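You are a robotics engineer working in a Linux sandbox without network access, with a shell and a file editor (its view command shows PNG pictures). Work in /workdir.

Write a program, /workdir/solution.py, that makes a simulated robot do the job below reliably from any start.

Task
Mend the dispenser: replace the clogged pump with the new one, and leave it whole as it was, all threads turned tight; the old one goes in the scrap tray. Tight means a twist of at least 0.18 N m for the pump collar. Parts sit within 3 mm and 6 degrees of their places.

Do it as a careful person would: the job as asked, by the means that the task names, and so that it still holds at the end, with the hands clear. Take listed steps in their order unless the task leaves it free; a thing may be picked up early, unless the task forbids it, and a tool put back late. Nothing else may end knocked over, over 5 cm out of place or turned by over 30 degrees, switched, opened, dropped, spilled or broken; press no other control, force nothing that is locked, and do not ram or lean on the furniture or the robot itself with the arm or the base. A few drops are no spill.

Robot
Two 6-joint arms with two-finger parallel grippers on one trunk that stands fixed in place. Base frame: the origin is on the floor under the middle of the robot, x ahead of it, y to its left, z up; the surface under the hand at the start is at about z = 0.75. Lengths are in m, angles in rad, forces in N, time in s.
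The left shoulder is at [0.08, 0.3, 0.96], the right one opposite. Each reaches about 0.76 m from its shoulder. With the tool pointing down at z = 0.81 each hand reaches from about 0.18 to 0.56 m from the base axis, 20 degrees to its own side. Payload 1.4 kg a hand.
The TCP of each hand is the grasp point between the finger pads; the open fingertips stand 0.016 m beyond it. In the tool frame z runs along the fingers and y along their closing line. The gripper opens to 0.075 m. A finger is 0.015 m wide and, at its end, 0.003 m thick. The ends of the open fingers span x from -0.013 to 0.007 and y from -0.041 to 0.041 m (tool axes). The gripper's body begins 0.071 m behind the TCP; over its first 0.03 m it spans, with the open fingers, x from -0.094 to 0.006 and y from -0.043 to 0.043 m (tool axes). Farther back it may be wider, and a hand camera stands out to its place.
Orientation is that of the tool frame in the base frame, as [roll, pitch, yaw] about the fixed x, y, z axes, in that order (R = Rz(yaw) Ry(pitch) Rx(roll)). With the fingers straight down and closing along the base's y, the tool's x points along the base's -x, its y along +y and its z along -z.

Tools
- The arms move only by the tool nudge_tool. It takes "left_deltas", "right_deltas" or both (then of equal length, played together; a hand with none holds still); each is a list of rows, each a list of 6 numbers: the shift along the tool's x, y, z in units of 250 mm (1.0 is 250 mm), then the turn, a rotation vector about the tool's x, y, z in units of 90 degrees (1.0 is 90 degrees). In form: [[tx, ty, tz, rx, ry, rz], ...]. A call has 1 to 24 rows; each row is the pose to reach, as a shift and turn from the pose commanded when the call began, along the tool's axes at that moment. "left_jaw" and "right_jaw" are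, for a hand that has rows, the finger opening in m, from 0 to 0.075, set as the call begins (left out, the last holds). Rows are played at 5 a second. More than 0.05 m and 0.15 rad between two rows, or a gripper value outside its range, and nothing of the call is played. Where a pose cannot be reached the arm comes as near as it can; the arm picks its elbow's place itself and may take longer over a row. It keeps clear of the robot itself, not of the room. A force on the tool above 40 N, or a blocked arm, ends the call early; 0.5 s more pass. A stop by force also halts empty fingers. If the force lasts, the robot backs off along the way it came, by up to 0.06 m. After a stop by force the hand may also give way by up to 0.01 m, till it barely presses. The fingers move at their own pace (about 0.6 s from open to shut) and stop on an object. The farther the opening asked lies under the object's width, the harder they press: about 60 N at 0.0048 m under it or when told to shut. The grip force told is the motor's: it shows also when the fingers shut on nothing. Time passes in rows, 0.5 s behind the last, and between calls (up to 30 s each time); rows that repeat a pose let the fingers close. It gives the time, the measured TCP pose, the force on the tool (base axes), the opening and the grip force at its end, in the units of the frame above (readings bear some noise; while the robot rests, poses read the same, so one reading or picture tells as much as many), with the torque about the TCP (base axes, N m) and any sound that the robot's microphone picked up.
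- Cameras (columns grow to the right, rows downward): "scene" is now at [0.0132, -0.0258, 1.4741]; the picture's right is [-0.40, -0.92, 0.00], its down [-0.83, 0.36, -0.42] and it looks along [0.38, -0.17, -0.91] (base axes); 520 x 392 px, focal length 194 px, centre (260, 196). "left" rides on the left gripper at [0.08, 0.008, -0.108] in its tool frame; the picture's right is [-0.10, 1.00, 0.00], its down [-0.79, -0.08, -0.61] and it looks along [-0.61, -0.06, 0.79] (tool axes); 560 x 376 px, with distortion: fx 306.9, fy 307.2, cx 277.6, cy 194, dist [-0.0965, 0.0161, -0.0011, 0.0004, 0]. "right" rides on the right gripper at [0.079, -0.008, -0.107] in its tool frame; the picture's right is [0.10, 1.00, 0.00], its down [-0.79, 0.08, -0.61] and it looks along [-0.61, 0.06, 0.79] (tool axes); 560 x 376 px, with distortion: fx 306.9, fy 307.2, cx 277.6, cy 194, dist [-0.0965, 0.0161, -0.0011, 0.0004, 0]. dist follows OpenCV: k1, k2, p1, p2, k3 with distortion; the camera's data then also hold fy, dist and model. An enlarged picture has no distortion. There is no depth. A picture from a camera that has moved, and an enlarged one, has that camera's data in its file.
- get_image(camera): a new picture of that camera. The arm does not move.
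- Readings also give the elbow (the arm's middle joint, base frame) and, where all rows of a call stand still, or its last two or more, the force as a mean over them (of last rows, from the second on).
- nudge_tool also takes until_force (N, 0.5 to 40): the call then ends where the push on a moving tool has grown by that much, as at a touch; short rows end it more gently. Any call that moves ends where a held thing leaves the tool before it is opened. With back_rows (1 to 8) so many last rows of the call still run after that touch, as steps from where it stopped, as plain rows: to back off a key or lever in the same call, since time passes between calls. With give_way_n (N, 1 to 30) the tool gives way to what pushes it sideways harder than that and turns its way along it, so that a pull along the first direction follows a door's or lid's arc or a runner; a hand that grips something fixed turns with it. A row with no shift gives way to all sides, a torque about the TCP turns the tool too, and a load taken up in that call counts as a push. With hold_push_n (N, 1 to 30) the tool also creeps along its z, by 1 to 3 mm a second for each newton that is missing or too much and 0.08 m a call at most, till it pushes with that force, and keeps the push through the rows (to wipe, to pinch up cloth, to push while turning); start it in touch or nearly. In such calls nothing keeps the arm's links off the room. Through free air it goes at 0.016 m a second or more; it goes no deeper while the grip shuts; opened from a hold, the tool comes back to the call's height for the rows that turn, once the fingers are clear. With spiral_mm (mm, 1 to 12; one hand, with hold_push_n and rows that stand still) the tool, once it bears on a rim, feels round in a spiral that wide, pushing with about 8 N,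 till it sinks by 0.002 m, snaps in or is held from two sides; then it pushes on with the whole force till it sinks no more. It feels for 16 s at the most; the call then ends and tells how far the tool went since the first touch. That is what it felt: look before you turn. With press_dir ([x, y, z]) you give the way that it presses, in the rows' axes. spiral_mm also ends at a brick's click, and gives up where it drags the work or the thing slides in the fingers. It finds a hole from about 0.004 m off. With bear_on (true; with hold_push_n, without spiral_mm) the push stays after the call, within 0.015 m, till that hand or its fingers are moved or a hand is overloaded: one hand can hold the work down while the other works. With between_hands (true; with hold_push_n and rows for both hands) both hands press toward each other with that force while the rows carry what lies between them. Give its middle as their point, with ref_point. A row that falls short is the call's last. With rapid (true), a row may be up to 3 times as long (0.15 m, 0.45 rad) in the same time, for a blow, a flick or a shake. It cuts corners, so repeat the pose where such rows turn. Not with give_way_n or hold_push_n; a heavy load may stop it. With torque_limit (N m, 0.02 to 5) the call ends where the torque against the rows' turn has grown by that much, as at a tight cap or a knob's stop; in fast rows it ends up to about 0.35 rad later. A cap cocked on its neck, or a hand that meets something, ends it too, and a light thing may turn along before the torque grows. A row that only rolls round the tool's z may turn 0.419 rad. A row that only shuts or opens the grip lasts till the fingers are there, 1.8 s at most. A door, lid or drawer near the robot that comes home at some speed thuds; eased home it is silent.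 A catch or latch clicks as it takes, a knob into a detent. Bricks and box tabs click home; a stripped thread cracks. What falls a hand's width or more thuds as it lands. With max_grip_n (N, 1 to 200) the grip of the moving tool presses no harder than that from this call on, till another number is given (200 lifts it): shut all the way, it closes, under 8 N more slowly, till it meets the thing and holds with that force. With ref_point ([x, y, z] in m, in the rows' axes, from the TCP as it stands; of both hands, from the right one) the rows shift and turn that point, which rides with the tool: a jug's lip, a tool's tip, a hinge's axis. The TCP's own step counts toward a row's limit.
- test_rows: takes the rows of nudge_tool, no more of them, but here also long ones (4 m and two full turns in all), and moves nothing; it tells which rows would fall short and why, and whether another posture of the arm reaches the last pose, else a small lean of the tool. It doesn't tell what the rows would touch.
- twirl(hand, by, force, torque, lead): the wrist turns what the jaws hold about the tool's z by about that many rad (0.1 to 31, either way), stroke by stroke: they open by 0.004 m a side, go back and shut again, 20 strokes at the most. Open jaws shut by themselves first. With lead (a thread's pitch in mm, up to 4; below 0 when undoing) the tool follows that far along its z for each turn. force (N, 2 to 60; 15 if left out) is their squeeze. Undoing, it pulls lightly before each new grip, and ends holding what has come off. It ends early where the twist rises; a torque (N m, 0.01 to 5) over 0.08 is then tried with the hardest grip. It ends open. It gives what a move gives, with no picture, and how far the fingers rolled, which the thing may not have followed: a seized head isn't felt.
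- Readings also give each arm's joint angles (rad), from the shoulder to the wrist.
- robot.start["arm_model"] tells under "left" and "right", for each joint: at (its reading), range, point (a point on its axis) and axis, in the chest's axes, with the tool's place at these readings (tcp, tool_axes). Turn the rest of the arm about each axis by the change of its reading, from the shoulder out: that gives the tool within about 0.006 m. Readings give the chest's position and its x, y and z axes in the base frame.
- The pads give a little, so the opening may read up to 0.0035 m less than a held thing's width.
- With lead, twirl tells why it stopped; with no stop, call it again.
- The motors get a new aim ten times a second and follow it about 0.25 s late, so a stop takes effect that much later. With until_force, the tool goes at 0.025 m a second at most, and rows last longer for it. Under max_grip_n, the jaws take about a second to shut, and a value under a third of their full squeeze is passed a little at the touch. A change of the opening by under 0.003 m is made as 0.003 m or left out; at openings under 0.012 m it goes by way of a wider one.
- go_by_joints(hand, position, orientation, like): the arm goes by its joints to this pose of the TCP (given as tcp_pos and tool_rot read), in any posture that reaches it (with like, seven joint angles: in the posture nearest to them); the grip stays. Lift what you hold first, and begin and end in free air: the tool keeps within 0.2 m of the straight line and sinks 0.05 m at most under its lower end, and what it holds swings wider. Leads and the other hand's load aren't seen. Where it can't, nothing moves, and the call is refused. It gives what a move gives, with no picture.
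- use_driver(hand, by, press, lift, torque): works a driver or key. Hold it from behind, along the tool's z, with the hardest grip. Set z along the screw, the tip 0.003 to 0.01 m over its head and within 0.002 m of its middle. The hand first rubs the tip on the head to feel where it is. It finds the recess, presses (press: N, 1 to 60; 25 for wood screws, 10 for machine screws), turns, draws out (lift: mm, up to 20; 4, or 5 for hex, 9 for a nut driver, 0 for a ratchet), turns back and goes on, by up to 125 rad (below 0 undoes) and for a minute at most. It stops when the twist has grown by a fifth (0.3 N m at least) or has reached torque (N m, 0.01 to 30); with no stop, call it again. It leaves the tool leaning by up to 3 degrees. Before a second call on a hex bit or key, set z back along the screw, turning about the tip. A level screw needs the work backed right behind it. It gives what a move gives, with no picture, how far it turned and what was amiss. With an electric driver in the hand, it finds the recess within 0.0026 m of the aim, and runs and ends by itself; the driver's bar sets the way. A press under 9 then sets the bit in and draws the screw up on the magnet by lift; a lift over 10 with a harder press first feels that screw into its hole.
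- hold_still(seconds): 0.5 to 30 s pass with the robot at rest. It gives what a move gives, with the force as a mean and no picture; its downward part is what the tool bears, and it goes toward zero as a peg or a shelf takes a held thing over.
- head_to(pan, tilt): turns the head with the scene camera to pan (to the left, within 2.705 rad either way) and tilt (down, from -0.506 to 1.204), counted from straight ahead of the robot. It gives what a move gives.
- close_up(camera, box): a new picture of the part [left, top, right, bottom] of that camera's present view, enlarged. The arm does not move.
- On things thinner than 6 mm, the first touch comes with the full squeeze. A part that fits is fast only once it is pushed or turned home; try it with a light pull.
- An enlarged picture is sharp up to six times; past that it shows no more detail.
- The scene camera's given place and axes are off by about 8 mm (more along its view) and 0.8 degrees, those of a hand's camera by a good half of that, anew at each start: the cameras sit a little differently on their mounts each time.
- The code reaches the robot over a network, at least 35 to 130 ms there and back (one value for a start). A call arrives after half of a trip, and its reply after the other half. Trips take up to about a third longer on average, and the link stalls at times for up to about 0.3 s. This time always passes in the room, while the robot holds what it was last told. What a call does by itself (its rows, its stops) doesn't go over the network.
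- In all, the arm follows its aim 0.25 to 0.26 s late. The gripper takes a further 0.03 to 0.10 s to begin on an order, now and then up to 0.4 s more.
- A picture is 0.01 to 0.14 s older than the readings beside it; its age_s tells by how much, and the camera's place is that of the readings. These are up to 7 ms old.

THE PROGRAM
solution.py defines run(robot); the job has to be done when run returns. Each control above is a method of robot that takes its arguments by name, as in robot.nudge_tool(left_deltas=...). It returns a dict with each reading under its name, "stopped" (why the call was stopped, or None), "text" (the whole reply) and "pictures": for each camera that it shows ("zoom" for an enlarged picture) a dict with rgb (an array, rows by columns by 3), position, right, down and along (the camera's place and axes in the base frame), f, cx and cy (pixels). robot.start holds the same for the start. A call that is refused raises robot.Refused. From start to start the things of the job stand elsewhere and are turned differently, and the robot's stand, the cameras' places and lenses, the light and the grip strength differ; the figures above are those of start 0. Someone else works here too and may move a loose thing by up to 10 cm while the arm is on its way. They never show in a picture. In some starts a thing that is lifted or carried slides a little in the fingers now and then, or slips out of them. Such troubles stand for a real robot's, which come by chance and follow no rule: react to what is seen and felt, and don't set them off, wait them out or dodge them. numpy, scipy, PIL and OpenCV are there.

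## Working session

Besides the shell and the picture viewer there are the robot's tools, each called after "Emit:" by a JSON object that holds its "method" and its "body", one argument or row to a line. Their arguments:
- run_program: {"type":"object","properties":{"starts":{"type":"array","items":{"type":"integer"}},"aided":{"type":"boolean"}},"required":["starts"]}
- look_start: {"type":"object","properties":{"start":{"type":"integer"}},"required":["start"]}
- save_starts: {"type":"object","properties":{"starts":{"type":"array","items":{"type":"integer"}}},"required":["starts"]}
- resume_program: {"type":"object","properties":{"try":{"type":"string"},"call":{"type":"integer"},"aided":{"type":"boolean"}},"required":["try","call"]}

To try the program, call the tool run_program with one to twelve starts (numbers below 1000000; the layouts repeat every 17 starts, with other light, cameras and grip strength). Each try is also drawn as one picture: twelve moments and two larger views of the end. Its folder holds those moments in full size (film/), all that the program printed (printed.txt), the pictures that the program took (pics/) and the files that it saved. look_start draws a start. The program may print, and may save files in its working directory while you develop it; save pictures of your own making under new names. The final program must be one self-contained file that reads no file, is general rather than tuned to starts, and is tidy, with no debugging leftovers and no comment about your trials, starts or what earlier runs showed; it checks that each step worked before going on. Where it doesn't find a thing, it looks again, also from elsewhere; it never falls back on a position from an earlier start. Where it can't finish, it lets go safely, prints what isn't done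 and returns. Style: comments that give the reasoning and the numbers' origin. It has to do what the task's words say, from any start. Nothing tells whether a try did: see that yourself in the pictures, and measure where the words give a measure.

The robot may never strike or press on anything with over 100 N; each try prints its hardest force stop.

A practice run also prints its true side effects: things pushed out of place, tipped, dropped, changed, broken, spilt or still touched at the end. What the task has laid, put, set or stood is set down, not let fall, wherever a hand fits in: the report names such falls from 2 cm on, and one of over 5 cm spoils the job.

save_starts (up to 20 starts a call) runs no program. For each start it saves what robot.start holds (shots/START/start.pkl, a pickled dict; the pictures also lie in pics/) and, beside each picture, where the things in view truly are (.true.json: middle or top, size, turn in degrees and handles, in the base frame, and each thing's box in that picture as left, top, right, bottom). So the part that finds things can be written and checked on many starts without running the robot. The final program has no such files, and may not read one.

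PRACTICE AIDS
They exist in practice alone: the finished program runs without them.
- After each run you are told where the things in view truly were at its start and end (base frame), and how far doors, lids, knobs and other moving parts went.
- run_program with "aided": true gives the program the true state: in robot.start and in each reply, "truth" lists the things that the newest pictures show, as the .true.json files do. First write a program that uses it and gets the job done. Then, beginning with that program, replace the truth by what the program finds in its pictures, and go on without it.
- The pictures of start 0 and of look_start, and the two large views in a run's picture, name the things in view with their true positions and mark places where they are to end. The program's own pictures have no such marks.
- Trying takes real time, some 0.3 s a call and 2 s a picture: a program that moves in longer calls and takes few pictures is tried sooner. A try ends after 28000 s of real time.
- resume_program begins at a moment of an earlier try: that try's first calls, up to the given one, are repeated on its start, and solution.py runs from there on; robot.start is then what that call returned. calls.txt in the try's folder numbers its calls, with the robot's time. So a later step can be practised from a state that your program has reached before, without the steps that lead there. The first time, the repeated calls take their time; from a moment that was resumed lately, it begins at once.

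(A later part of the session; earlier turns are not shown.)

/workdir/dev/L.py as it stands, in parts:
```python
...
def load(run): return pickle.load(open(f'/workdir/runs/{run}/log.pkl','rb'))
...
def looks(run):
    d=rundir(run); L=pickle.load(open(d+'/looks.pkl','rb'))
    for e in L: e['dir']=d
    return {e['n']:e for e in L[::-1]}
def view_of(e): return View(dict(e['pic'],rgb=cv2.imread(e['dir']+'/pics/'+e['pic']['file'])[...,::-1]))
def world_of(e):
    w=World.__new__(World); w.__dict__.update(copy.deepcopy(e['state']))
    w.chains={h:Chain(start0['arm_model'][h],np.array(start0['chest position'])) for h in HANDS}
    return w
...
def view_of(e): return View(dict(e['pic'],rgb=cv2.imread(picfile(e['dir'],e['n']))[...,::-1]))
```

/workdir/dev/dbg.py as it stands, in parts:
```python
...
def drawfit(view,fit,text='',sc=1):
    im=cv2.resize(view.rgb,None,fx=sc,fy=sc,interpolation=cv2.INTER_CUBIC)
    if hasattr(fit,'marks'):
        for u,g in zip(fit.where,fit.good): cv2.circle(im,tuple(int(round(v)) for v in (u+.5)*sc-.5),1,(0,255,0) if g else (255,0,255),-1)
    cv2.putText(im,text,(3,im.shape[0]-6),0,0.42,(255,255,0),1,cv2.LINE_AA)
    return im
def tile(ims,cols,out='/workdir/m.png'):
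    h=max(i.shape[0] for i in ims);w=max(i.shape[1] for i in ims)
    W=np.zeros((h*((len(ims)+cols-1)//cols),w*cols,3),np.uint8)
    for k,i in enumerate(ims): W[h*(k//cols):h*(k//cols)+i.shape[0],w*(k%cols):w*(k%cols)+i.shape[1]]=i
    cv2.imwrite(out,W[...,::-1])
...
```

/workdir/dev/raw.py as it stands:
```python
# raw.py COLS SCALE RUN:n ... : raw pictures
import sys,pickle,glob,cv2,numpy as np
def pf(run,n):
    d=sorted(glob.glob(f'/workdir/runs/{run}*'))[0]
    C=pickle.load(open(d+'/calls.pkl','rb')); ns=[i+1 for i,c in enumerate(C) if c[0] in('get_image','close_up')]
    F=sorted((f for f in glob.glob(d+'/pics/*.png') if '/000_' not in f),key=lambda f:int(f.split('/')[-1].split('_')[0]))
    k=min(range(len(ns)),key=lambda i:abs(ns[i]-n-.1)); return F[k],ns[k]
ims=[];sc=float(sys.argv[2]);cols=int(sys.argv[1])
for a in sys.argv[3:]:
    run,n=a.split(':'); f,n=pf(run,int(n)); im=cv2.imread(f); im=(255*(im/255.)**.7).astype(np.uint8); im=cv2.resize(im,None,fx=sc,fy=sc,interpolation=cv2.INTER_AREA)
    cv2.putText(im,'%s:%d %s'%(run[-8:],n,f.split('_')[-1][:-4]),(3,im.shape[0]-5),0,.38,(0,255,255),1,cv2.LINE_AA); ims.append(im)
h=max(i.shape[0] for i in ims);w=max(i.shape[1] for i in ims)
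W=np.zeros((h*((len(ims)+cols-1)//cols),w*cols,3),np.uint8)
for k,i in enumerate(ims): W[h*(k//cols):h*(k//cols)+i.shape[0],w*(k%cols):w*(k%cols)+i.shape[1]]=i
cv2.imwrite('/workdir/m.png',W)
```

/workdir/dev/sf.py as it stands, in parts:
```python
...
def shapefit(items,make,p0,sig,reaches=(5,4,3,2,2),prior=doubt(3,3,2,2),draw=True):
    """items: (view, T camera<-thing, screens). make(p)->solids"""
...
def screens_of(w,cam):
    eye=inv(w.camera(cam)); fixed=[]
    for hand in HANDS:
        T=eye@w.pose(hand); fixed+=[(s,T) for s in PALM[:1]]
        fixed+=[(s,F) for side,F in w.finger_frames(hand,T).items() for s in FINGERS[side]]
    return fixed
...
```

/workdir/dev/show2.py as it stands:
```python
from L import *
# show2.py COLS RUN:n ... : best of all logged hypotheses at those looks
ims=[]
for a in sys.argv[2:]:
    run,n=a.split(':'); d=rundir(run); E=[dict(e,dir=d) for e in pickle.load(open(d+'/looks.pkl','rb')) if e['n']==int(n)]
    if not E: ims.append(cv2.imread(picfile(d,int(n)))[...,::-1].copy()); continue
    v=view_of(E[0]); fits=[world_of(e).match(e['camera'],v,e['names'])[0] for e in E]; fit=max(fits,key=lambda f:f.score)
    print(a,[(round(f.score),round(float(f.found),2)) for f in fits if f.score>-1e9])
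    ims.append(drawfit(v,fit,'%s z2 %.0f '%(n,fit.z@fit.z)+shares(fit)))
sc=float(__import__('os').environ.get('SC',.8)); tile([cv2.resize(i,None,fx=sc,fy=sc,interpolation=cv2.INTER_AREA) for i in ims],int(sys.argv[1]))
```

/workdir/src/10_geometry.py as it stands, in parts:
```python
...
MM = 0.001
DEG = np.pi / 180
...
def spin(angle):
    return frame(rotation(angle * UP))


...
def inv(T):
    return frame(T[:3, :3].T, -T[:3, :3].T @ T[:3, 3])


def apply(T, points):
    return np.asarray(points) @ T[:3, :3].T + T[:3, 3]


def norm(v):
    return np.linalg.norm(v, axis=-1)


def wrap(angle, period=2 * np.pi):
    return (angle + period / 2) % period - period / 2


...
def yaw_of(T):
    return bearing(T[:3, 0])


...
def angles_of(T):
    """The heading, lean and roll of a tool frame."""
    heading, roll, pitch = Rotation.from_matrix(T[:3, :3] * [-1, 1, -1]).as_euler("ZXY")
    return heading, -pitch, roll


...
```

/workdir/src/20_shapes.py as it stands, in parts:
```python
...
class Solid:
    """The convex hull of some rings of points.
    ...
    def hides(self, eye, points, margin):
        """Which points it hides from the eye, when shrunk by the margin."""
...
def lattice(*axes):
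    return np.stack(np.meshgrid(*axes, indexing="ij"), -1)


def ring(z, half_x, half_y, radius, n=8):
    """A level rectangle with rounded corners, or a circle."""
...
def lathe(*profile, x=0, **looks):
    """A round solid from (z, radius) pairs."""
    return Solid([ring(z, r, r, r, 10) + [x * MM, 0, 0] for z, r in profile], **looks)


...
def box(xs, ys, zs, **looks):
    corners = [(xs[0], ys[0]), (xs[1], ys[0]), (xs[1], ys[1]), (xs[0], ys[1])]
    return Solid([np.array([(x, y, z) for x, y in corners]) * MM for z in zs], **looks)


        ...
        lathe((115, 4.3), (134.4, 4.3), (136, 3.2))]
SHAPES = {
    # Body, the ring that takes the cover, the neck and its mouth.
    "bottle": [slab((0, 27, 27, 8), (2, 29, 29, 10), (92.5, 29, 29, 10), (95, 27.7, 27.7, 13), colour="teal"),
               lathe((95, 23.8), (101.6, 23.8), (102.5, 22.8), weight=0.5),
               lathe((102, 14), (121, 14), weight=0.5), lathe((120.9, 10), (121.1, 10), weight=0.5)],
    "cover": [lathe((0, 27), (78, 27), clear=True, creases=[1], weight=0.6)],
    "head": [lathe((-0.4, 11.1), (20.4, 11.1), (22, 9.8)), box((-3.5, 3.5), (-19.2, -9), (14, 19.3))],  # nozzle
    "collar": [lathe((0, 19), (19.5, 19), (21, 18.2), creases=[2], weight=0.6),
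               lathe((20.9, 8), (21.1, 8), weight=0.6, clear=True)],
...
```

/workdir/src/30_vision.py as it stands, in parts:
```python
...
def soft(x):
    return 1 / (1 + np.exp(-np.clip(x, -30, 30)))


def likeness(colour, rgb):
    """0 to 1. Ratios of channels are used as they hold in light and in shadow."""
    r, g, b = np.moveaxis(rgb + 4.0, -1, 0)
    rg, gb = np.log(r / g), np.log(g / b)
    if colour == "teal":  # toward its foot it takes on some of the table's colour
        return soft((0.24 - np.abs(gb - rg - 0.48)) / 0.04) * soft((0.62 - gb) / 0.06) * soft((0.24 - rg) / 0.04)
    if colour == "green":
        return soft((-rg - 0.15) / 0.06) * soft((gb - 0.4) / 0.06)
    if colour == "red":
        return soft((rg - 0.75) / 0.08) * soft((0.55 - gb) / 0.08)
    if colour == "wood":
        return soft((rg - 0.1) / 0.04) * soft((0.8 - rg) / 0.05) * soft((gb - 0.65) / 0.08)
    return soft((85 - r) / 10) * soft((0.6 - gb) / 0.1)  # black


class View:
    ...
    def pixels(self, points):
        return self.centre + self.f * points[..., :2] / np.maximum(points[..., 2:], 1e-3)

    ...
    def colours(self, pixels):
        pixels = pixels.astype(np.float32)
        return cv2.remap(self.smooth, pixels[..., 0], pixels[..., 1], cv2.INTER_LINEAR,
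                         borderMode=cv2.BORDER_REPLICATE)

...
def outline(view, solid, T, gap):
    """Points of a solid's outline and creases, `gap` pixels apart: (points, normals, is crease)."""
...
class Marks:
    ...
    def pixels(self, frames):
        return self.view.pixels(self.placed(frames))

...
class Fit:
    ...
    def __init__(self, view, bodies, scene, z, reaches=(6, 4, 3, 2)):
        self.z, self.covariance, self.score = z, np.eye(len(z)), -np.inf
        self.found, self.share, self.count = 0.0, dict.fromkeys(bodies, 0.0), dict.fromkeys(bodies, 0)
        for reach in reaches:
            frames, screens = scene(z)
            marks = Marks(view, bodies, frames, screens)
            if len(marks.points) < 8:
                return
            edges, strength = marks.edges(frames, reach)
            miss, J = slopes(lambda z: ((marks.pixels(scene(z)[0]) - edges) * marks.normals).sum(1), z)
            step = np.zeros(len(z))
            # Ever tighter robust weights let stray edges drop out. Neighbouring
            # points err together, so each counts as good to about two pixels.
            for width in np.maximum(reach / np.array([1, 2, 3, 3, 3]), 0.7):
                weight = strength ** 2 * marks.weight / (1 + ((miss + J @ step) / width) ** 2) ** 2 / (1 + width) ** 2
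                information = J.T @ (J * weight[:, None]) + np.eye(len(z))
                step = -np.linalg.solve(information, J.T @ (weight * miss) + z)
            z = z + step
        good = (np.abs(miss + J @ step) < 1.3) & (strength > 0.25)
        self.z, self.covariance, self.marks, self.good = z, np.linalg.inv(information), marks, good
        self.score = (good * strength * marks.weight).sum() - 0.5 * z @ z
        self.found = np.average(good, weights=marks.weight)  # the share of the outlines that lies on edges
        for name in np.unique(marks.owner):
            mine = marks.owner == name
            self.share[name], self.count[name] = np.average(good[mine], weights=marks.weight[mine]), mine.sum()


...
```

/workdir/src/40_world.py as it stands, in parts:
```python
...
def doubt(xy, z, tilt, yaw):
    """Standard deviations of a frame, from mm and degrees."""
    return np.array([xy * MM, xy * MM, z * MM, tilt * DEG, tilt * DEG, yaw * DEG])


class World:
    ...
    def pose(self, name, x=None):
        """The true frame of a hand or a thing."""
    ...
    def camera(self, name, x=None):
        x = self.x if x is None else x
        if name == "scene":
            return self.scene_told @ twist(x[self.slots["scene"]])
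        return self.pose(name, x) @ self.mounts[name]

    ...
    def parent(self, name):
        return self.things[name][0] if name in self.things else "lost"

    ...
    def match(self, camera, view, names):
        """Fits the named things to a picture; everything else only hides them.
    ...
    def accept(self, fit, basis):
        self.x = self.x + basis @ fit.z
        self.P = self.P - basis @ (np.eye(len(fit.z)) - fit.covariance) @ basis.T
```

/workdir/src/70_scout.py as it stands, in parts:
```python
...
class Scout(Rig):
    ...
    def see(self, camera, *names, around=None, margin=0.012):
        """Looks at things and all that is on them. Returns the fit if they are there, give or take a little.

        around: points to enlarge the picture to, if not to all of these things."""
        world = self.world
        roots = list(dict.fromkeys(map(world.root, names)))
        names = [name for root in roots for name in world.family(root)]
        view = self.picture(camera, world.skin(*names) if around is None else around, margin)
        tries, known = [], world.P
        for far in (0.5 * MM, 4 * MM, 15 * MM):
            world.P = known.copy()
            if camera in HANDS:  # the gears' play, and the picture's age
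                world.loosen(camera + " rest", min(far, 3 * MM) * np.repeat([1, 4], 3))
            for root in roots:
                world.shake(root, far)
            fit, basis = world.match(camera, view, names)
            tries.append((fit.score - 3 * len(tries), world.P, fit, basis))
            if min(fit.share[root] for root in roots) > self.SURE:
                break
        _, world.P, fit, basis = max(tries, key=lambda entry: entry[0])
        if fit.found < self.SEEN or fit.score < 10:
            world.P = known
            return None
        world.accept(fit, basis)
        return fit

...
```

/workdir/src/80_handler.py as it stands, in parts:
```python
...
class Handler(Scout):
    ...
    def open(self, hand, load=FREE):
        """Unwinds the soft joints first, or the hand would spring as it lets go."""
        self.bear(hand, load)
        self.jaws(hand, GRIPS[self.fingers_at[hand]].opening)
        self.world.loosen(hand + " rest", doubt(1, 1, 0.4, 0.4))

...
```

```bash
cd /workdir; cp -r src dev/src_020; python3 - <<'E'
import re
p='/workdir/src/30_vision.py'; s=open(p).read()
s=s.replace('''    if colour == "teal":  # toward its foot it takes on some of the table's colour
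        return soft((0.24 - np.abs(gb - rg - 0.48)) / 0.04) * soft((0.62 - gb) / 0.06) * soft((0.24 - rg) / 0.04)
''','''    if colour == "teal":  # in its own shadow it is lit by the table, and takes on some of that colour
        dark = soft((45 - r) / 6)
        return (soft((0.24 + 0.07 * dark - np.abs(gb - rg - 0.48 - 0.07 * dark)) / 0.04)
                * soft((0.62 + 0.3 * dark - gb) / 0.06) * soft((0.24 - rg) / 0.04))
''')
s=s.replace("soft((rg - 0.75) / 0.08) * soft((0.55 - gb) / 0.08)","soft((rg - 0.55) / 0.08) * soft((0.55 - gb) / 0.08)")
s=s.replace("        self.score = (good * strength * marks.weight).sum() - 0.5 * z @ z\n","        self.score = (good * strength - 0.2) @ marks.weight - 0.5 * z @ z  # chance gives about 0.2 a point\n")
open(p,'w').write(s)
p='/workdir/src/70_scout.py'; s=open(p).read()
s=s.replace("fit.score < 10","fit.score < 6")
open(p,'w').write(s)
E
cat > dev/reg.py <<'E'
# reg.py SRC OUT RUN.. : refit the first logged hypothesis of every 2nd look
import sys,pickle,glob,time,copy
src=sys.argv[1]
for f in sorted(glob.glob(src+'/[1-8]*.py')): exec(compile(open(f).read(),f,'exec'))
exec(open('/workdir/dev/L.py').read().split("exec(compile(open(f)")[1].split('\n',1)[1])
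out={}
for run in sys.argv[3:]:
    L=looks(run)
    for n,e in sorted(L.items()):
        if e['camera']=='scene' or n%2: continue
        w=world_of(e); fit,b=w.match(e['camera'],view_of(e),e['names'])
        if fit.score>-1e9:
            w.accept(fit,b); out[run,n]=(fit.found,fit.score,{k:inv(w.camera(e['camera']))@w.pose(k) for k in e['names'] if fit.count[k]>15})
pickle.dump(out,open(sys.argv[2],'wb'))
E
cd dev; time (OMP_NUM_THREADS=1 python3 reg.py src_020 /tmp/a.pkl 020_start0 020_start1 020_start2 020_start3 & OMP_NUM_THREADS=1 python3 reg.py ../src /tmp/b.pkl 020_start0 020_start1 020_start2 020_start3; wait)
cat > regd.py <<'E'
import pickle,numpy as np
a,b=[pickle.load(open(f'/tmp/{x}.pkl','rb')) for x in 'ab']
print(len(a),np.mean([v[0] for v in a.values()]),np.mean([v[0] for v in b.values()]))
for k in a:
    if k in b:
        d={n:round(1e3*np.linalg.norm(a[k][2][n][:3,3]-b[k][2][n][:3,3]),1) for n in a[k][2] if n in b[k][2]}
        if max(d.values(),default=0)>1 or b[k][0]<.5: print(k,'%.2f %.2f | %.0f %.0f'%(a[k][0],b[k][0],a[k][1],b[k][1]),{n:float(v) for n,v in d.items() if v>1})
E
python3 regd.py
```

```text
136 0.7665356258127825 0.7728597353855895
('020_start0', 26) 0.66 0.73 | 100 74 {'bottle': 1.1}
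('020_start0', 60) 0.77 0.85 | 88 64 {'bottle': 1.3, 'collar': 1.6, 'cover': 1.6}
('020_start0', 636) 0.77 0.85 | 112 85 {'bottle': 2.6, 'collar': 2.4, 'head': 2.4, 'cover': 2.5}
('020_start0', 660) 0.83 0.83 | 117 86 {'bottle': 1.5, 'collar': 1.4, 'cover': 1.4}
('020_start2', 18) 0.37 0.37 | 58 15 {}
('020_start3', 104) 0.44 0.44 | 29 12 {}
('020_start3', 114) 0.24 0.24 | 16 -13 {}
real	0m39.769s
user	1m17.722s
sys	0m0.607s
```

```bash
cd /workdir/dev; SC=0.6 python3 show2.py 3 020_start2:14 020_start2:18 020_start2:21 020_start3:104 020_start3:114 020_start2:24
```

```text
020_start2:14 [(26, 0.52), (27, 0.52), (27, 0.48)]
020_start2:18 [(15, 0.37), (36, 0.55), (40, 0.55)]
020_start2:21 [(20, 0.4), (30, 0.44), (48, 0.59)]
020_start3:104 [(12, 0.44), (12, 0.44), (11, 0.43)]
020_start3:114 [(-13, 0.24), (-10, 0.29), (1, 0.37)]Traceback (most recent call last):
  File "/workdir/dev/show2.py", line 6, in <module>
    if not E: ims.append(cv2.imread(picfile(d,int(n)))[...,::-1].copy()); continue
                                    ~~~~~~~^^^^^^^^^^
  File "/workdir/dev/L.py", line 24, in picfile
    return _files[d][n]
           ~~~~~~~~~^^^
KeyError: 24
```

View /workdir/m.png

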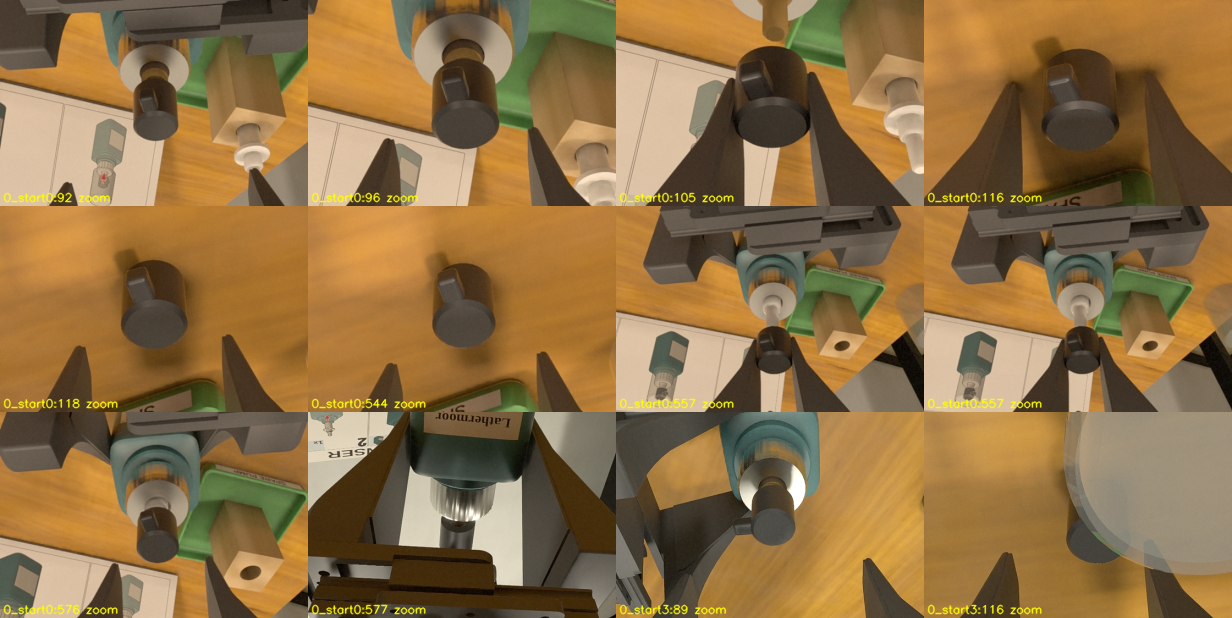

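```bash
cd /workdir/dev; cat > fq.py <<'E'
# fq.py RUN.. : the weakest looks (best hypothesis as logged)
import sys,re,glob
rows=[]
for run in sys.argv[2:]:
  for d in sorted(glob.glob(f'/workdir/runs/{run}*')):
    best={};step=''
    for l in open(d+'/log.txt'):
        if l.startswith('>>'): step=l[3:].split('@')[0].strip()
        m=re.match(r' #(\d+) look (\w+) x(\S+) z2 (\d+) (.*)',l)
        if m:
            p=re.findall(r'([a-z ]+) (\d\.\d\d)/(\d+)',m[5]); n=sum(int(c) for _,_,c in p); f=sum(float(s)*int(c) for _,s,c in p)/max(n,1)
            if f>=best.get(m[1],(-1,))[0]: best[m[1]]=(f,d.split('/')[-1],m[1],m[2],step,m[5])
    rows+=best.values()
rows.sort(); import numpy as np
print(len(rows),np.percentile([r[0] for r in rows],[1,2,5,10,25,50]).round(2))
for r in rows[:int(sys.argv[1])]: print('%.2f'%r[0],*r[1:])
E
python3 fq.py 36 017 019 020_start0 020_start1 020_start3 | cut -c1-170
```

```text
460 [0.13 0.39 0.59 0.66 0.73 0.79]
0.00 020_start3 8 scene survey scrap 0.00/184
0.00 020_start3 9 scene survey scrap 0.00/181
0.03 020_start3 7 scene survey scrap 0.03/64
0.04 020_start0 8 scene survey scrap 0.04/154
0.07 020_start0 9 scene survey scrap 0.07/200
0.18 020_start0 7 scene survey scrap 0.18/28
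0.35 020_start1 100 scene survey scrap 0.35/162
0.35 020_start1 143 scene survey scrap 0.35/162
0.37 020_start3 114 left set_down left head 0.37/98
0.38 017_start6 443 right screw_on bottle 0.35/100 collar 0.44/55 new pump 0.00/0
0.40 017_start6 425 right screw_on bottle 0.36/106 collar 0.48/58 new pump 0.00/0
0.41 017_start6 406 right screw_on bottle 0.36/125 collar 0.50/60 new pump 0.00/0
0.41 017_start6 477 right screw_on bottle 0.32/97 collar 0.59/49 new pump 0.00/0
0.42 017_start6 387 right screw_on bottle 0.40/125 collar 0.44/57 new pump 0.75/4
0.42 017_start6 460 right screw_on bottle 0.34/98 collar 0.58/52 new pump 0.00/0
0.44 020_start3 104 left set_down left head 0.44/86
0.47 020_start1 103 scene survey bottle 0.27/144 old pump 0.00/1 collar 0.87/95 head 0.31/49
0.48 020_start1 146 scene survey bottle 0.27/146 old pump 0.00/1 collar 0.86/97 head 0.35/49
0.49 020_start1 9 scene survey bottle 0.25/134 old pump 0.00/2 collar 0.82/89 head 0.50/48 cover 0.53/122
0.52 017_start6 512 right screw_on bottle 0.40/97 collar 0.75/51 new pump 0.00/0
0.54 017_start6 494 right screw_on bottle 0.44/96 collar 0.72/50 new pump 0.00/0
0.56 020_start1 171 left steady bottle 0.67/84 old pump 0.40/5 collar 0.70/184 head 0.31/143
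0.56 020_start1 50 left set_down right bottle 0.24/95 old pump 0.50/2 collar 0.67/107 head 0.56/61 cover 0.68/167
0.59 020_start1 56 left set_down right bottle 0.06/64 old pump 0.40/10 collar 0.75/114 head 0.33/72 cover 0.80/168
0.62 019_start6 290 right line_up cover bottle 0.31/70 collar 0.69/49 head 0.90/21 cover 0.81/57 new pump 1.00/2
0.62 020_start0 380 left line_up collar collar 0.98/109 bottle 0.22/130 new pump 0.79/68
0.62 020_start0 286 scene survey scrap 0.71/167 old pump 0.29/48
0.62 020_start1 54 left set_down right bottle 0.33/84 old pump 0.33/6 collar 0.81/124 head 0.17/75 cover 0.82/183
0.64 020_start1 11 right carry_bottle bottle 0.63/115 old pump 1.00/13 collar 0.89/45 head 0.54/28 cover 0.47/76
0.64 020_start0 288 scene survey bottle 0.64/162
0.64 020_start3 16 scene survey bottle 0.51/126 old pump 0.00/2 collar 0.87/82 head 0.71/45 cover 0.62/126
0.65 020_start0 268 right steady bottle 0.65/185
0.65 020_start3 116 left set_down left head 0.65/117
0.65 019_start6 277 right line_up cover cover 0.92/53 bottle 0.31/72 collar 0.78/50 head 0.82/22 new pump 1.00/1
0.65 019_start6 50 left screw_on bottle 0.69/168 collar 0.65/262 new pump 0.51/39
0.66 019_start6 279 right line_up cover cover 0.89/54 bottle 0.34/72 collar 0.72/50 head 0.95/22 new pump 1.00/1
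```

```bash
cd /workdir/dev; SC=0.62 python3 show2.py 3 020_start1:9 020_start1:103 020_start1:56 020_start0:380 020_start1:100 017_start6:443 && echo ok
```

```text
020_start1:9 [(23, 0.42), (22, 0.42), (21, 0.42), (26, 0.44), (32, 0.47), (24, 0.44)]
020_start1:103 [(23, 0.39), (20, 0.38), (19, 0.37), (27, 0.42), (25, 0.41), (24, 0.41)]
020_start1:56 [(44, 0.53), (47, 0.54), (46, 0.54)]
020_start0:380 [(65, 0.61), (65, 0.61), (65, 0.61)]
020_start1:100 [(-29, 0.03), (-22, 0.16), (-9, 0.24), (-3, 0.35), (-24, 0.13), (-30, 0.04)]
017_start6:443 [(10, 0.38), (10, 0.37), (13, 0.39)]
ok
```

View /workdir/m.png

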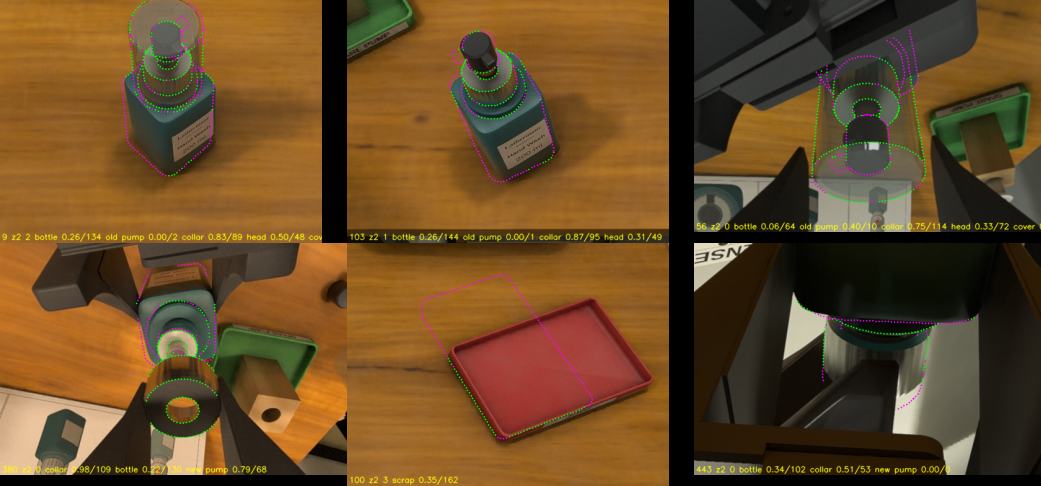

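```bash
cd /workdir/dev; cat > c2.py <<'E'
from L import *
e=looks(sys.argv[1])[int(sys.argv[2])]; w=world_of(e); v=view_of(e); fit,b=w.match(e['camera'],v,e['names'])
im=drawfit(v,fit,'',2); x0,y0,x1,y1=[2*int(a) for a in sys.argv[3:7]]
like=np.uint8(255*likeness('teal',v.smooth))[...,None].repeat(3,2); like=cv2.resize(like,None,fx=2,fy=2)
tile([im[y0:y1,x0:x1],like[y0:y1,x0:x1]],2)
E
python3 c2.py 020_start0 380 190 20 390 240 && echo ok
```

```text
ok
```

View /workdir/m.png

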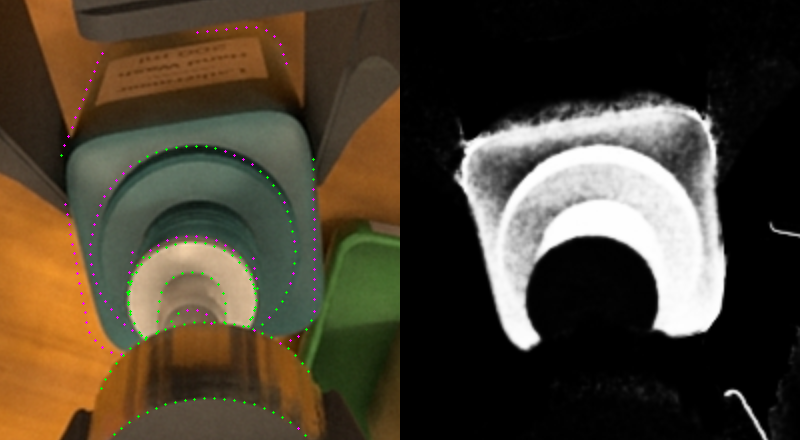

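```bash
cd /workdir/dev; cat > n1.py <<'E'
from L import *
TURNS=np.arange(0,360,2)*DEG
def votes(view,T,NOZ,d=2.0):
    out=[]
    for turn in TURNS:
        F=T@spin(turn); points,normals,_=outline(view,NOZ,F,2)
        px=view.pixels(apply(F,points)); k=d*1e-3*0.2*view.f/F[2,3]
        inside,outside=(likeness('black',view.colours((px+s*max(k,1.5)*normals)[None]))[0] for s in(-1,1))
        out.append(np.mean(inside*(2-outside)-1))
    return np.array(out)
NOZ=box((-3.6,3.6),(-19.4,-9),(13.5,19.3))
for run in sys.argv[1:]:
    L=looks(run)
    for n,e in sorted(L.items()):
        if 'head' not in e['names'] or 'cover' in e['names'] or e['camera']!='left' or 'pump head' not in e['truth']: continue
        w=world_of(e); v=view_of(e); fit,b=w.match(e['camera'],v,e['names'])
        if fit.score<0: continue
        w.accept(fit,b); H=w.pose('head'); T=inv(w.camera('left'))@H
        V=votes(v,T,NOZ); k=V.argmax(); off=wrap(TURNS-TURNS[k]); near=np.abs(off)<20*DEG
        wt=np.maximum(V-V[k]/2,0)*near; est=yaw_of(H)+TURNS[k]+(wt@off/wt.sum() if V[k]>0 else 0)
        t=e['truth']['pump head']; h=angles_of(w.pose('left'))[0]
        print(run[-6:],n,'%-7s'%w.parent('head'),'view %4.0f'%(wrap(h-(t['yaw']-90)*DEG)/DEG),'top %.2f next %.2f'%(V[k],V[np.abs(off)>30*DEG].max()),'err %.1f'%(wrap(est-t['yaw']*DEG)/DEG),'fit err %.1f'%(wrap(yaw_of(H)-t['yaw']*DEG)/DEG),'' if t['n']==n else 'stale')
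E
python3 n1.py 020_start0 020_start1 020_start3 017 019
```

```text
start0 91 bottle  view  171 top 0.01 next -0.12 err 1.6 fit err -8.4 
start0 92 bottle  view  171 top -0.04 next -0.17 err 1.4 fit err -8.6 
start0 94 bottle  view  172 top 0.02 next -0.34 err 1.5 fit err 171.5 
start0 96 bottle  view  172 top -0.05 next -0.33 err 0.1 fit err 172.1 
start0 99 bottle  view  172 top -0.02 next -0.40 err -15.7 fit err 172.3 
start0 105 left    view  168 top 0.04 next -0.00 err 98.0 fit err 168.2 
start0 107 left    view  168 top -0.07 next -0.08 err 106.1 fit err 168.1 
start0 116 None    view  168 top -0.24 next -0.39 err -19.9 fit err 168.1 
start0 118 None    view  168 top -0.29 next -0.45 err -17.9 fit err 168.1 
start0 542 None    view  168 top -0.16 next -0.56 err 0.2 fit err 168.2 
start0 544 None    view  168 top -0.28 next -0.47 err -17.8 fit err 168.2 
start0 546 None    view  168 top -0.31 next -0.44 err -17.9 fit err 168.1 
start0 548 None    view  168 top -0.23 next -0.39 err -19.8 fit err 168.2 
start0 551 left    view  168 top -0.04 next -0.08 err 103.8 fit err 167.8 
start0 553 left    view  168 top 0.00 next -0.01 err 103.3 fit err 167.3 
start0 557 left    view  168 top 0.04 next 0.02 err 94.9 fit err 167.7 
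start0 562 left    view  168 top 0.03 next 0.01 err 98.2 fit err 167.2 
start0 576 bottle  view  168 top 0.13 next -0.24 err -0.6 fit err 167.3 
start1 78 bottle  view   94 top 0.11 next -0.01 err 1.7 fit err 84.6 
start1 79 bottle  view   94 top 0.11 next 0.02 err 0.6 fit err 84.6 
start1 81 bottle  view   95 top 0.06 next 0.05 err -90.2 fit err -95.2 
start1 83 bottle  view   94 top 0.06 next 0.06 err 2.4 fit err -95.2 
start1 86 bottle  view   94 top 0.04 next -0.01 err -73.4 fit err -96.3 
start1 122 bottle  view   82 top 0.15 next 0.01 err -0.3 fit err -97.0 
start1 123 bottle  view   82 top 0.11 next 0.00 err -0.9 fit err -97.2 
start1 125 bottle  view   83 top 0.13 next 0.08 err -0.7 fit err -97.2 
start1 127 bottle  view   83 top 0.08 next 0.04 err -0.4 fit err -97.1 
start1 130 bottle  view   83 top 0.03 next 0.00 err -83.1 fit err -97.1 
start1 164 bottle  view   84 top 0.16 next -0.01 err -1.5 fit err -95.5 
start1 165 bottle  view   84 top 0.14 next -0.02 err -1.4 fit err -95.0 
start1 167 bottle  view   85 top 0.10 next 0.07 err -0.9 fit err -94.9 
start1 169 bottle  view   85 top 0.09 next 0.05 err -0.9 fit err -94.9 
start1 171 bottle  view   83 top 0.04 next 0.03 err -109.5 fit err -96.9 
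start3 88 bottle  view   91 top 0.16 next 0.03 err -0.2 fit err 91.0 
start3 89 bottle  view   92 top 0.18 next 0.01 err -0.3 fit err 90.9 
start3 91 bottle  view -179 top 0.12 next -0.29 err 0.8 fit err 0.9 
start3 93 bottle  view -179 top 0.08 next -0.33 err -6.0 fit err 0.9 
start3 96 bottle  view -179 top 0.05 next -0.20 err 0.9 fit err 0.9 
start3 102 left    view  180 top 0.06 next 0.02 err 0.2 fit err 0.8 
start3 104 left    view  169 top -0.04 next -0.05 err 94.2 fit err -9.8 
start3 116 None    view  168 top -0.44 next -0.49 err 163.1 fit err -10.9 
017 81 bottle  view  -90 top 0.04 next -0.06 err 84.8 fit err 90.0 
017 82 bottle  view  -90 top 0.04 next -0.04 err 89.5 fit err 90.3 
017 84 bottle  view  178 top 0.08 next -0.09 err -3.5 fit err -2.2 
017 86 bottle  view  178 top 0.02 next -0.06 err -14.1 fit err -1.9 
017 88 bottle  view  177 top -0.01 next -0.20 err -13.8 fit err -1.8 
017 95 left    view  178 top 0.07 next 0.06 err 111.0 fit err -1.8 
017 97 left    view  178 top -0.05 next -0.07 err -121.4 fit err -1.4 
017 107 None    view  178 top -0.06 next -0.23 err -0.9 fit err -0.9 
017 109 None    view  178 top -0.01 next -0.42 err -0.8 fit err -0.8 
pics 76 calls 75
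019 189 None    view  179 top 0.09 next -0.02 err 96.0 fit err -0.9 
019 193 None    view  179 top -0.36 next -0.47 err -6.5 fit err -0.5 
019 195 None    view  179 top -0.20 next -0.37 err 5.6 fit err -0.4 
019 198 left    view  179 top -0.04 next -0.25 err -0.6 fit err -0.6 
019 200 left    view  180 top -0.03 next -0.04 err 107.7 fit err -0.3 
```

```bash
cd /workdir/dev; python3 - <<'E'
s=open('n1.py').read()
a=s.index('def votes'); b=s.index('NOZ=box')
s=s[:a]+'''def votes(view,T,NOZ):
    out=[]; body=SHAPES['head'][0]; eye=inv(T)[:3,3]
    for turn in TURNS:
        F=T@spin(turn); points,normals,_=outline(view,NOZ,F,2)
        px=view.pixels(apply(F,points)); k=max(0.3e-3*view.f/F[2,3],1.5)
        inside,outside=(view.colours((px+s*k*normals)[None])[0,:,0] for s in(-1,1))
        e=inv(F)[:3,3]; free=~body.hides(e,2*points-e,-0.6*MM)
        out.append(np.mean(free*np.clip((outside-inside)/(inside+15),-.3,1)))
    return np.array(out)
'''+s[b:]
s=s.replace("        print(run","        if abs(wrap(h-(t['yaw']-90)*DEG))<150*DEG or V[k]>.08: print(run")
open('n1.py','w').write(s)
E
python3 n1.py 020_start0 020_start1 020_start3 017 019; python3 raw.py 4 0.5 017:81 017:82 020_start1:83 020_start1:130
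```

```text
start0 91 bottle  view  171 top 0.08 next 0.07 err 33.4 fit err -8.4 
start0 92 bottle  view  171 top 0.08 next 0.07 err 68.8 fit err -8.6 
start0 94 bottle  view  172 top 0.16 next 0.07 err -115.9 fit err 171.5 
start0 96 bottle  view  172 top 0.09 next 0.06 err -115.3 fit err 172.1 
start0 105 left    view  168 top 0.10 next 0.07 err -127.8 fit err 168.2 
start0 553 left    view  168 top 0.09 next 0.09 err -125.3 fit err 167.3 
start0 557 left    view  168 top 0.15 next 0.15 err 86.1 fit err 167.7 
start0 562 left    view  168 top 0.16 next 0.16 err 92.7 fit err 167.2 
start0 576 bottle  view  168 top 0.15 next 0.11 err -124.6 fit err 167.3 
start1 78 bottle  view   94 top 0.38 next 0.10 err 3.9 fit err 84.6 
start1 79 bottle  view   94 top 0.38 next 0.05 err 2.9 fit err 84.6 
start1 81 bottle  view   95 top 0.39 next 0.05 err 3.2 fit err -95.2 
start1 83 bottle  view   94 top 0.36 next 0.03 err 2.8 fit err -95.2 
start1 86 bottle  view   94 top 0.26 next 0.02 err 1.9 fit err -96.3 
start1 122 bottle  view   82 top 0.30 next 0.10 err 1.6 fit err -97.0 
start1 123 bottle  view   82 top 0.29 next 0.08 err 1.7 fit err -97.2 
start1 125 bottle  view   83 top 0.29 next 0.03 err 1.7 fit err -97.2 
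start1 127 bottle  view   83 top 0.31 next 0.02 err 2.0 fit err -97.1 
start1 130 bottle  view   83 top 0.30 next 0.01 err 1.5 fit err -97.1 
start1 164 bottle  view   84 top 0.24 next 0.08 err 1.0 fit err -95.5 
start1 165 bottle  view   84 top 0.23 next 0.07 err 0.7 fit err -95.0 
start1 167 bottle  view   85 top 0.31 next 0.04 err 1.2 fit err -94.9 
start1 169 bottle  view   85 top 0.31 next 0.02 err 0.8 fit err -94.9 
start1 171 bottle  view   83 top 0.19 next 0.01 err -5.0 fit err -96.9 
start3 88 bottle  view   91 top 0.18 next 0.06 err 0.7 fit err 91.0 
start3 89 bottle  view   92 top 0.19 next 0.05 err 0.7 fit err 90.9 
start3 93 bottle  view -179 top 0.19 next 0.06 err 84.9 fit err 0.9 
start3 96 bottle  view -179 top 0.19 next 0.06 err 82.9 fit err 0.9 
start3 102 left    view  180 top 0.10 next 0.07 err -39.7 fit err 0.8 
017 81 bottle  view  -90 top 0.19 next 0.13 err -6.1 fit err 90.0 
017 82 bottle  view  -90 top 0.21 next 0.12 err -4.5 fit err 90.3 
017 95 left    view  178 top 0.09 next 0.09 err -117.2 fit err -1.8 
017 97 left    view  178 top 0.08 next 0.07 err -116.9 fit err -1.4 
pics 76 calls 75
019 189 None    view  179 top 0.19 next 0.13 err -125.4 fit err -0.9 
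```

View /workdir/m.png

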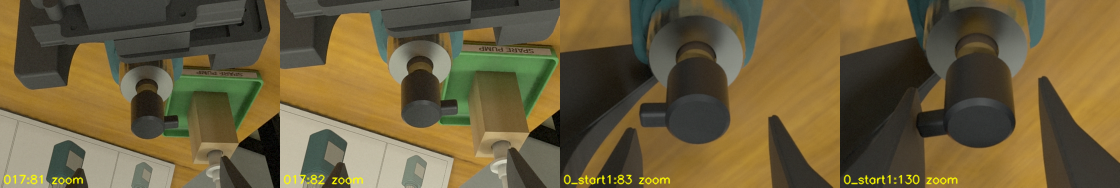

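```bash
cd /workdir/dev; cat > n2.py <<'E'
from sf import *
items=[]
for run,n in [('020_start1',83),('020_start1',127),('020_start3',89),('017',82),('020_start0',96),('020_start0',116),('020_start3',93),('017',109)]:
    e=looks(run)[n]; w=world_of(e); v=view_of(e); fit,b=w.match('left',v,e['names']); w.accept(fit,b)
    H=w.pose('head'); H=H@spin(wrap(e['truth']['pump head']['yaw']*DEG-yaw_of(H)))
    items.append((v,inv(w.camera('left'))@H,screens_of(w,'left')))
def make(p):
    sec=lambda z,w,l:ring(z,w,(l-8)/2,p['c'],3)-[0,(l+8)/2*MM,0]
    return [lathe((p['z0'],p['r']),(p['z1'],p['r']),(22,p['r2']),creases=[2]),
            Solid([sec(p['lo'],p['w']-1,p['l']-1),sec(p['lo']+1,p['w'],p['l']),sec(p['hi']-1,p['w'],p['l']),sec(p['hi'],p['w']-1,p['l']-1)],creases=[2])]
p0=dict(z0=0,r=11.1,z1=20.4,r2=9.8,c=1.,lo=13.5,hi=19.5,w=3.6,l=19.5)
p,X,ims=shapefit(items,make,p0,dict(z0=.5,r=.2,z1=.5,r2=.5,lo=1,hi=1,w=.5,l=.7),prior=doubt(1,1,.7,.7))
out=[]
for im,(v,T,_) in zip(ims,items):
    c=v.pixels(apply(T,[0,-.003,.012])); h=int(.023*v.f/T[2,3]); x,y=c.astype(int); im=np.pad(im,((h,h),(h,h),(0,0)))[y:y+2*h,x:x+2*h]
    out.append(cv2.resize(np.uint8(255*(im/255)**.6),(260,260),interpolation=cv2.INTER_AREA))
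tile(out,4)
E
python3 n2.py && echo ok
```

```text
z0=-0.41(0.09) r=11.12(0.03) z1=20.37(0.07) r2=9.67(0.03) lo=13.89(0.11) hi=20.20(0.11) w=3.61(0.03) l=19.69(0.08)
ok
```

View /workdir/m.png

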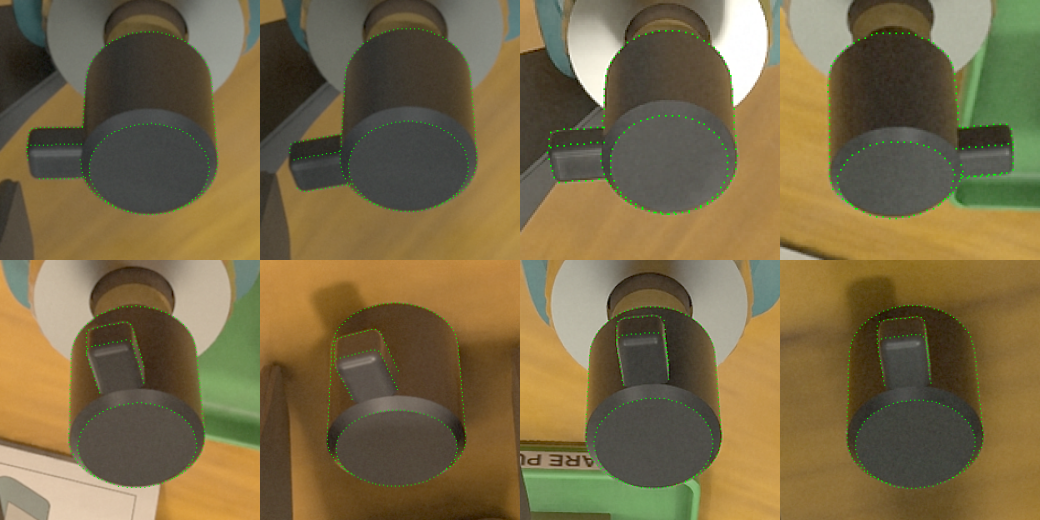

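```bash
cd /workdir; python3 - <<'E'
p='/workdir/src/20_shapes.py'; s=open(p).read()
old=s[s.index('    "head": [lathe'):s.index('    "collar": [lathe')]
s=s.replace(old,'''    "head": [lathe((-0.4, 11.1), (20.4, 11.1), (22, 9.7), creases=[2]), NOZZLE],
''')
s=s.replace('''SHAPES = {
''','''NOZZLE = Solid([ring(z, 3.6 - bevel, 5.85 - bevel, 1, 3) - [0, 13.85 * MM, 0]
                for z, bevel in ((13.9, 1), (14.9, 0), (19.2, 0), (20.2, 1))], creases=[2])
SHAPES = {
''')
open(p,'w').write(s)
E
cd dev; cat > n1.py <<'E'
from L import *
TURNS=np.arange(0,360,2)*DEG
def votes(view,T):
    colours=lambda points: view.colours(view.pixels(apply(T,points*MM)))
    own=np.median(colours(lattice([-5,0,5],[-5,0,5],[22])[:,:,0]),(0,1))
    def share(xs,ys):
        pts=np.array([apply(spin(t),lattice(xs,ys,[20]).reshape(-1,3)) for t in TURNS])
        c=np.log((colours(pts)+8)/(own+8)); m=c.mean(2,keepdims=True)
        return np.exp(-(m[...,0]/SB)**2-(norm(c-m)/SC)**2).mean(1)
    ys=np.arange(-18,-12)
    inside=share([-2,-1,0,1,2],ys)
    return inside*(1-(share([-4.5],ys)+share([4.5],ys)+share([-2,0,2],[-21.5,-22.5]))/3)
SB,SC=[float(a) for a in sys.argv[1:3]]
import os
cache='/tmp/n1.pkl'
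if not os.path.exists(cache):
  D=[]
  for run in sys.argv[3:]:
    L=looks(run)
    for n,e in sorted(L.items()):
        if 'head' not in e['names'] or 'cover' in e['names'] or e['camera']!='left' or 'pump head' not in e['truth'] or run=='019' and n<190: continue
        w=world_of(e); v=view_of(e); fit,b=w.match(e['camera'],v,e['names'])
        if fit.score<0: continue
        w.accept(fit,b); H=w.pose('head'); T=inv(w.camera('left'))@H; v.maps={}
        D.append((run,n,v,T,H,e['truth']['pump head'],angles_of(w.pose('left'))[0],w.parent('head')))
  pickle.dump(D,open(cache,'wb'))
out=[]
for run,n,v,T,H,t,h,par in pickle.load(open(cache,'rb')):
        V=votes(v,T); k=V.argmax(); off=wrap(TURNS-TURNS[k]); near=np.abs(off)<20*DEG
        wt=np.maximum(V-V[k]/2,0)*near; est=yaw_of(H)+TURNS[k]+(wt@off/wt.sum() if V[k]>0 else 0)
        out.append('%s:%d %s v%.0f %.2f/%.2f e%.1f'%(run[-2:],n,str(par)[0],wrap(h-(t['yaw']-90)*DEG)/DEG,V[k],V[np.abs(off)>30*DEG].max(),wrap(est-t['yaw']*DEG)/DEG))
print(' | '.join(out))
E
rm -f /tmp/n1.pkl; python3 n1.py .25 .1 020_start0 020_start1 020_start3 017 019
```

```text
pics 76 calls 75
t0:91 b v171 0.71/0.00 e1.6 | t0:92 b v171 0.66/0.00 e1.3 | t0:94 b v172 0.74/0.00 e-0.1 | t0:96 b v172 0.66/0.00 e0.7 | t0:99 b v172 0.49/0.00 e1.9 | t0:105 l v168 0.48/0.27 e-0.3 | t0:107 l v168 0.33/0.01 e-1.3 | t0:116 N v168 0.17/0.00 e-0.2 | t0:118 N v168 0.63/0.00 e-0.3 | t0:542 N v168 0.65/0.00 e-0.3 | t0:544 N v168 0.67/0.00 e-0.1 | t0:546 N v168 0.70/0.00 e-0.5 | t0:548 N v168 0.20/0.00 e-0.6 | t0:551 l v168 0.22/0.01 e-1.0 | t0:553 l v168 0.24/0.18 e-0.1 | t0:557 l v168 0.29/0.15 e-1.1 | t0:562 l v168 0.34/0.30 e-0.1 | t0:576 b v168 0.57/0.00 e0.5 | t1:78 b v94 0.73/0.00 e-1.2 | t1:79 b v94 0.71/0.00 e-0.4 | t1:81 b v95 0.77/0.00 e-1.1 |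 t1:83 b v94 0.79/0.00 e-0.1 | t1:86 b v94 0.52/0.05 e-3.3 | t1:122 b v82 0.69/0.19 e-2.0 | t1:123 b v82 0.72/0.28 e-1.3 | t1:125 b v83 0.77/0.26 e-2.3 | t1:127 b v83 0.66/0.10 e-3.0 | t1:130 b v83 0.09/0.08 e-12.0 | t1:164 b v84 0.68/0.30 e-2.0 | t1:165 b v84 0.71/0.29 e-1.7 | t1:167 b v85 0.77/0.21 e-2.8 | t1:169 b v85 0.68/0.11 e-3.8 | t1:171 b v83 0.12/0.05 e-17.4 | t3:88 b v91 0.68/0.19 e-2.5 | t3:89 b v92 0.66/0.23 e-1.8 | t3:91 b v-179 0.54/0.00 e0.9 | t3:93 b v-179 0.37/0.00 e1.6 | t3:96 b v-179 0.69/0.00 e0.9 | t3:102 l v180 0.59/0.29 e1.1 | t3:104 l v169 0.09/0.00 e9.5 | 17:81 b v-90 0.74/0.00 e-0.9 | 17:82 b v-90 0.76/0.00 e-0.0 | 17:84 b v178 0.81/0.12 e-1.5 | 17:86 b v178 0.82/0.03 e-2.2 | 17:88 b v177 0.62/0.00 e-3.8 | 17:95 l v178 0.76/0.12 e-3.3 | 17:97 l v178 0.36/0.01 e-1.3 | 17:107 N v178 0.50/0.00 e-1.6 | 17:109 N v178 0.73/0.00 e-1.6 | 19:193 N v179 0.70/0.00 e1.2 | 19:195 N v179 0.76/0.00 e1.6 | 19:198 l v179 0.53/0.00 e-2.8 | 19:200 l v180 0.57/0.00 e-0.9 | 19:207 l v179 0.68/0.55 e-58.2
```

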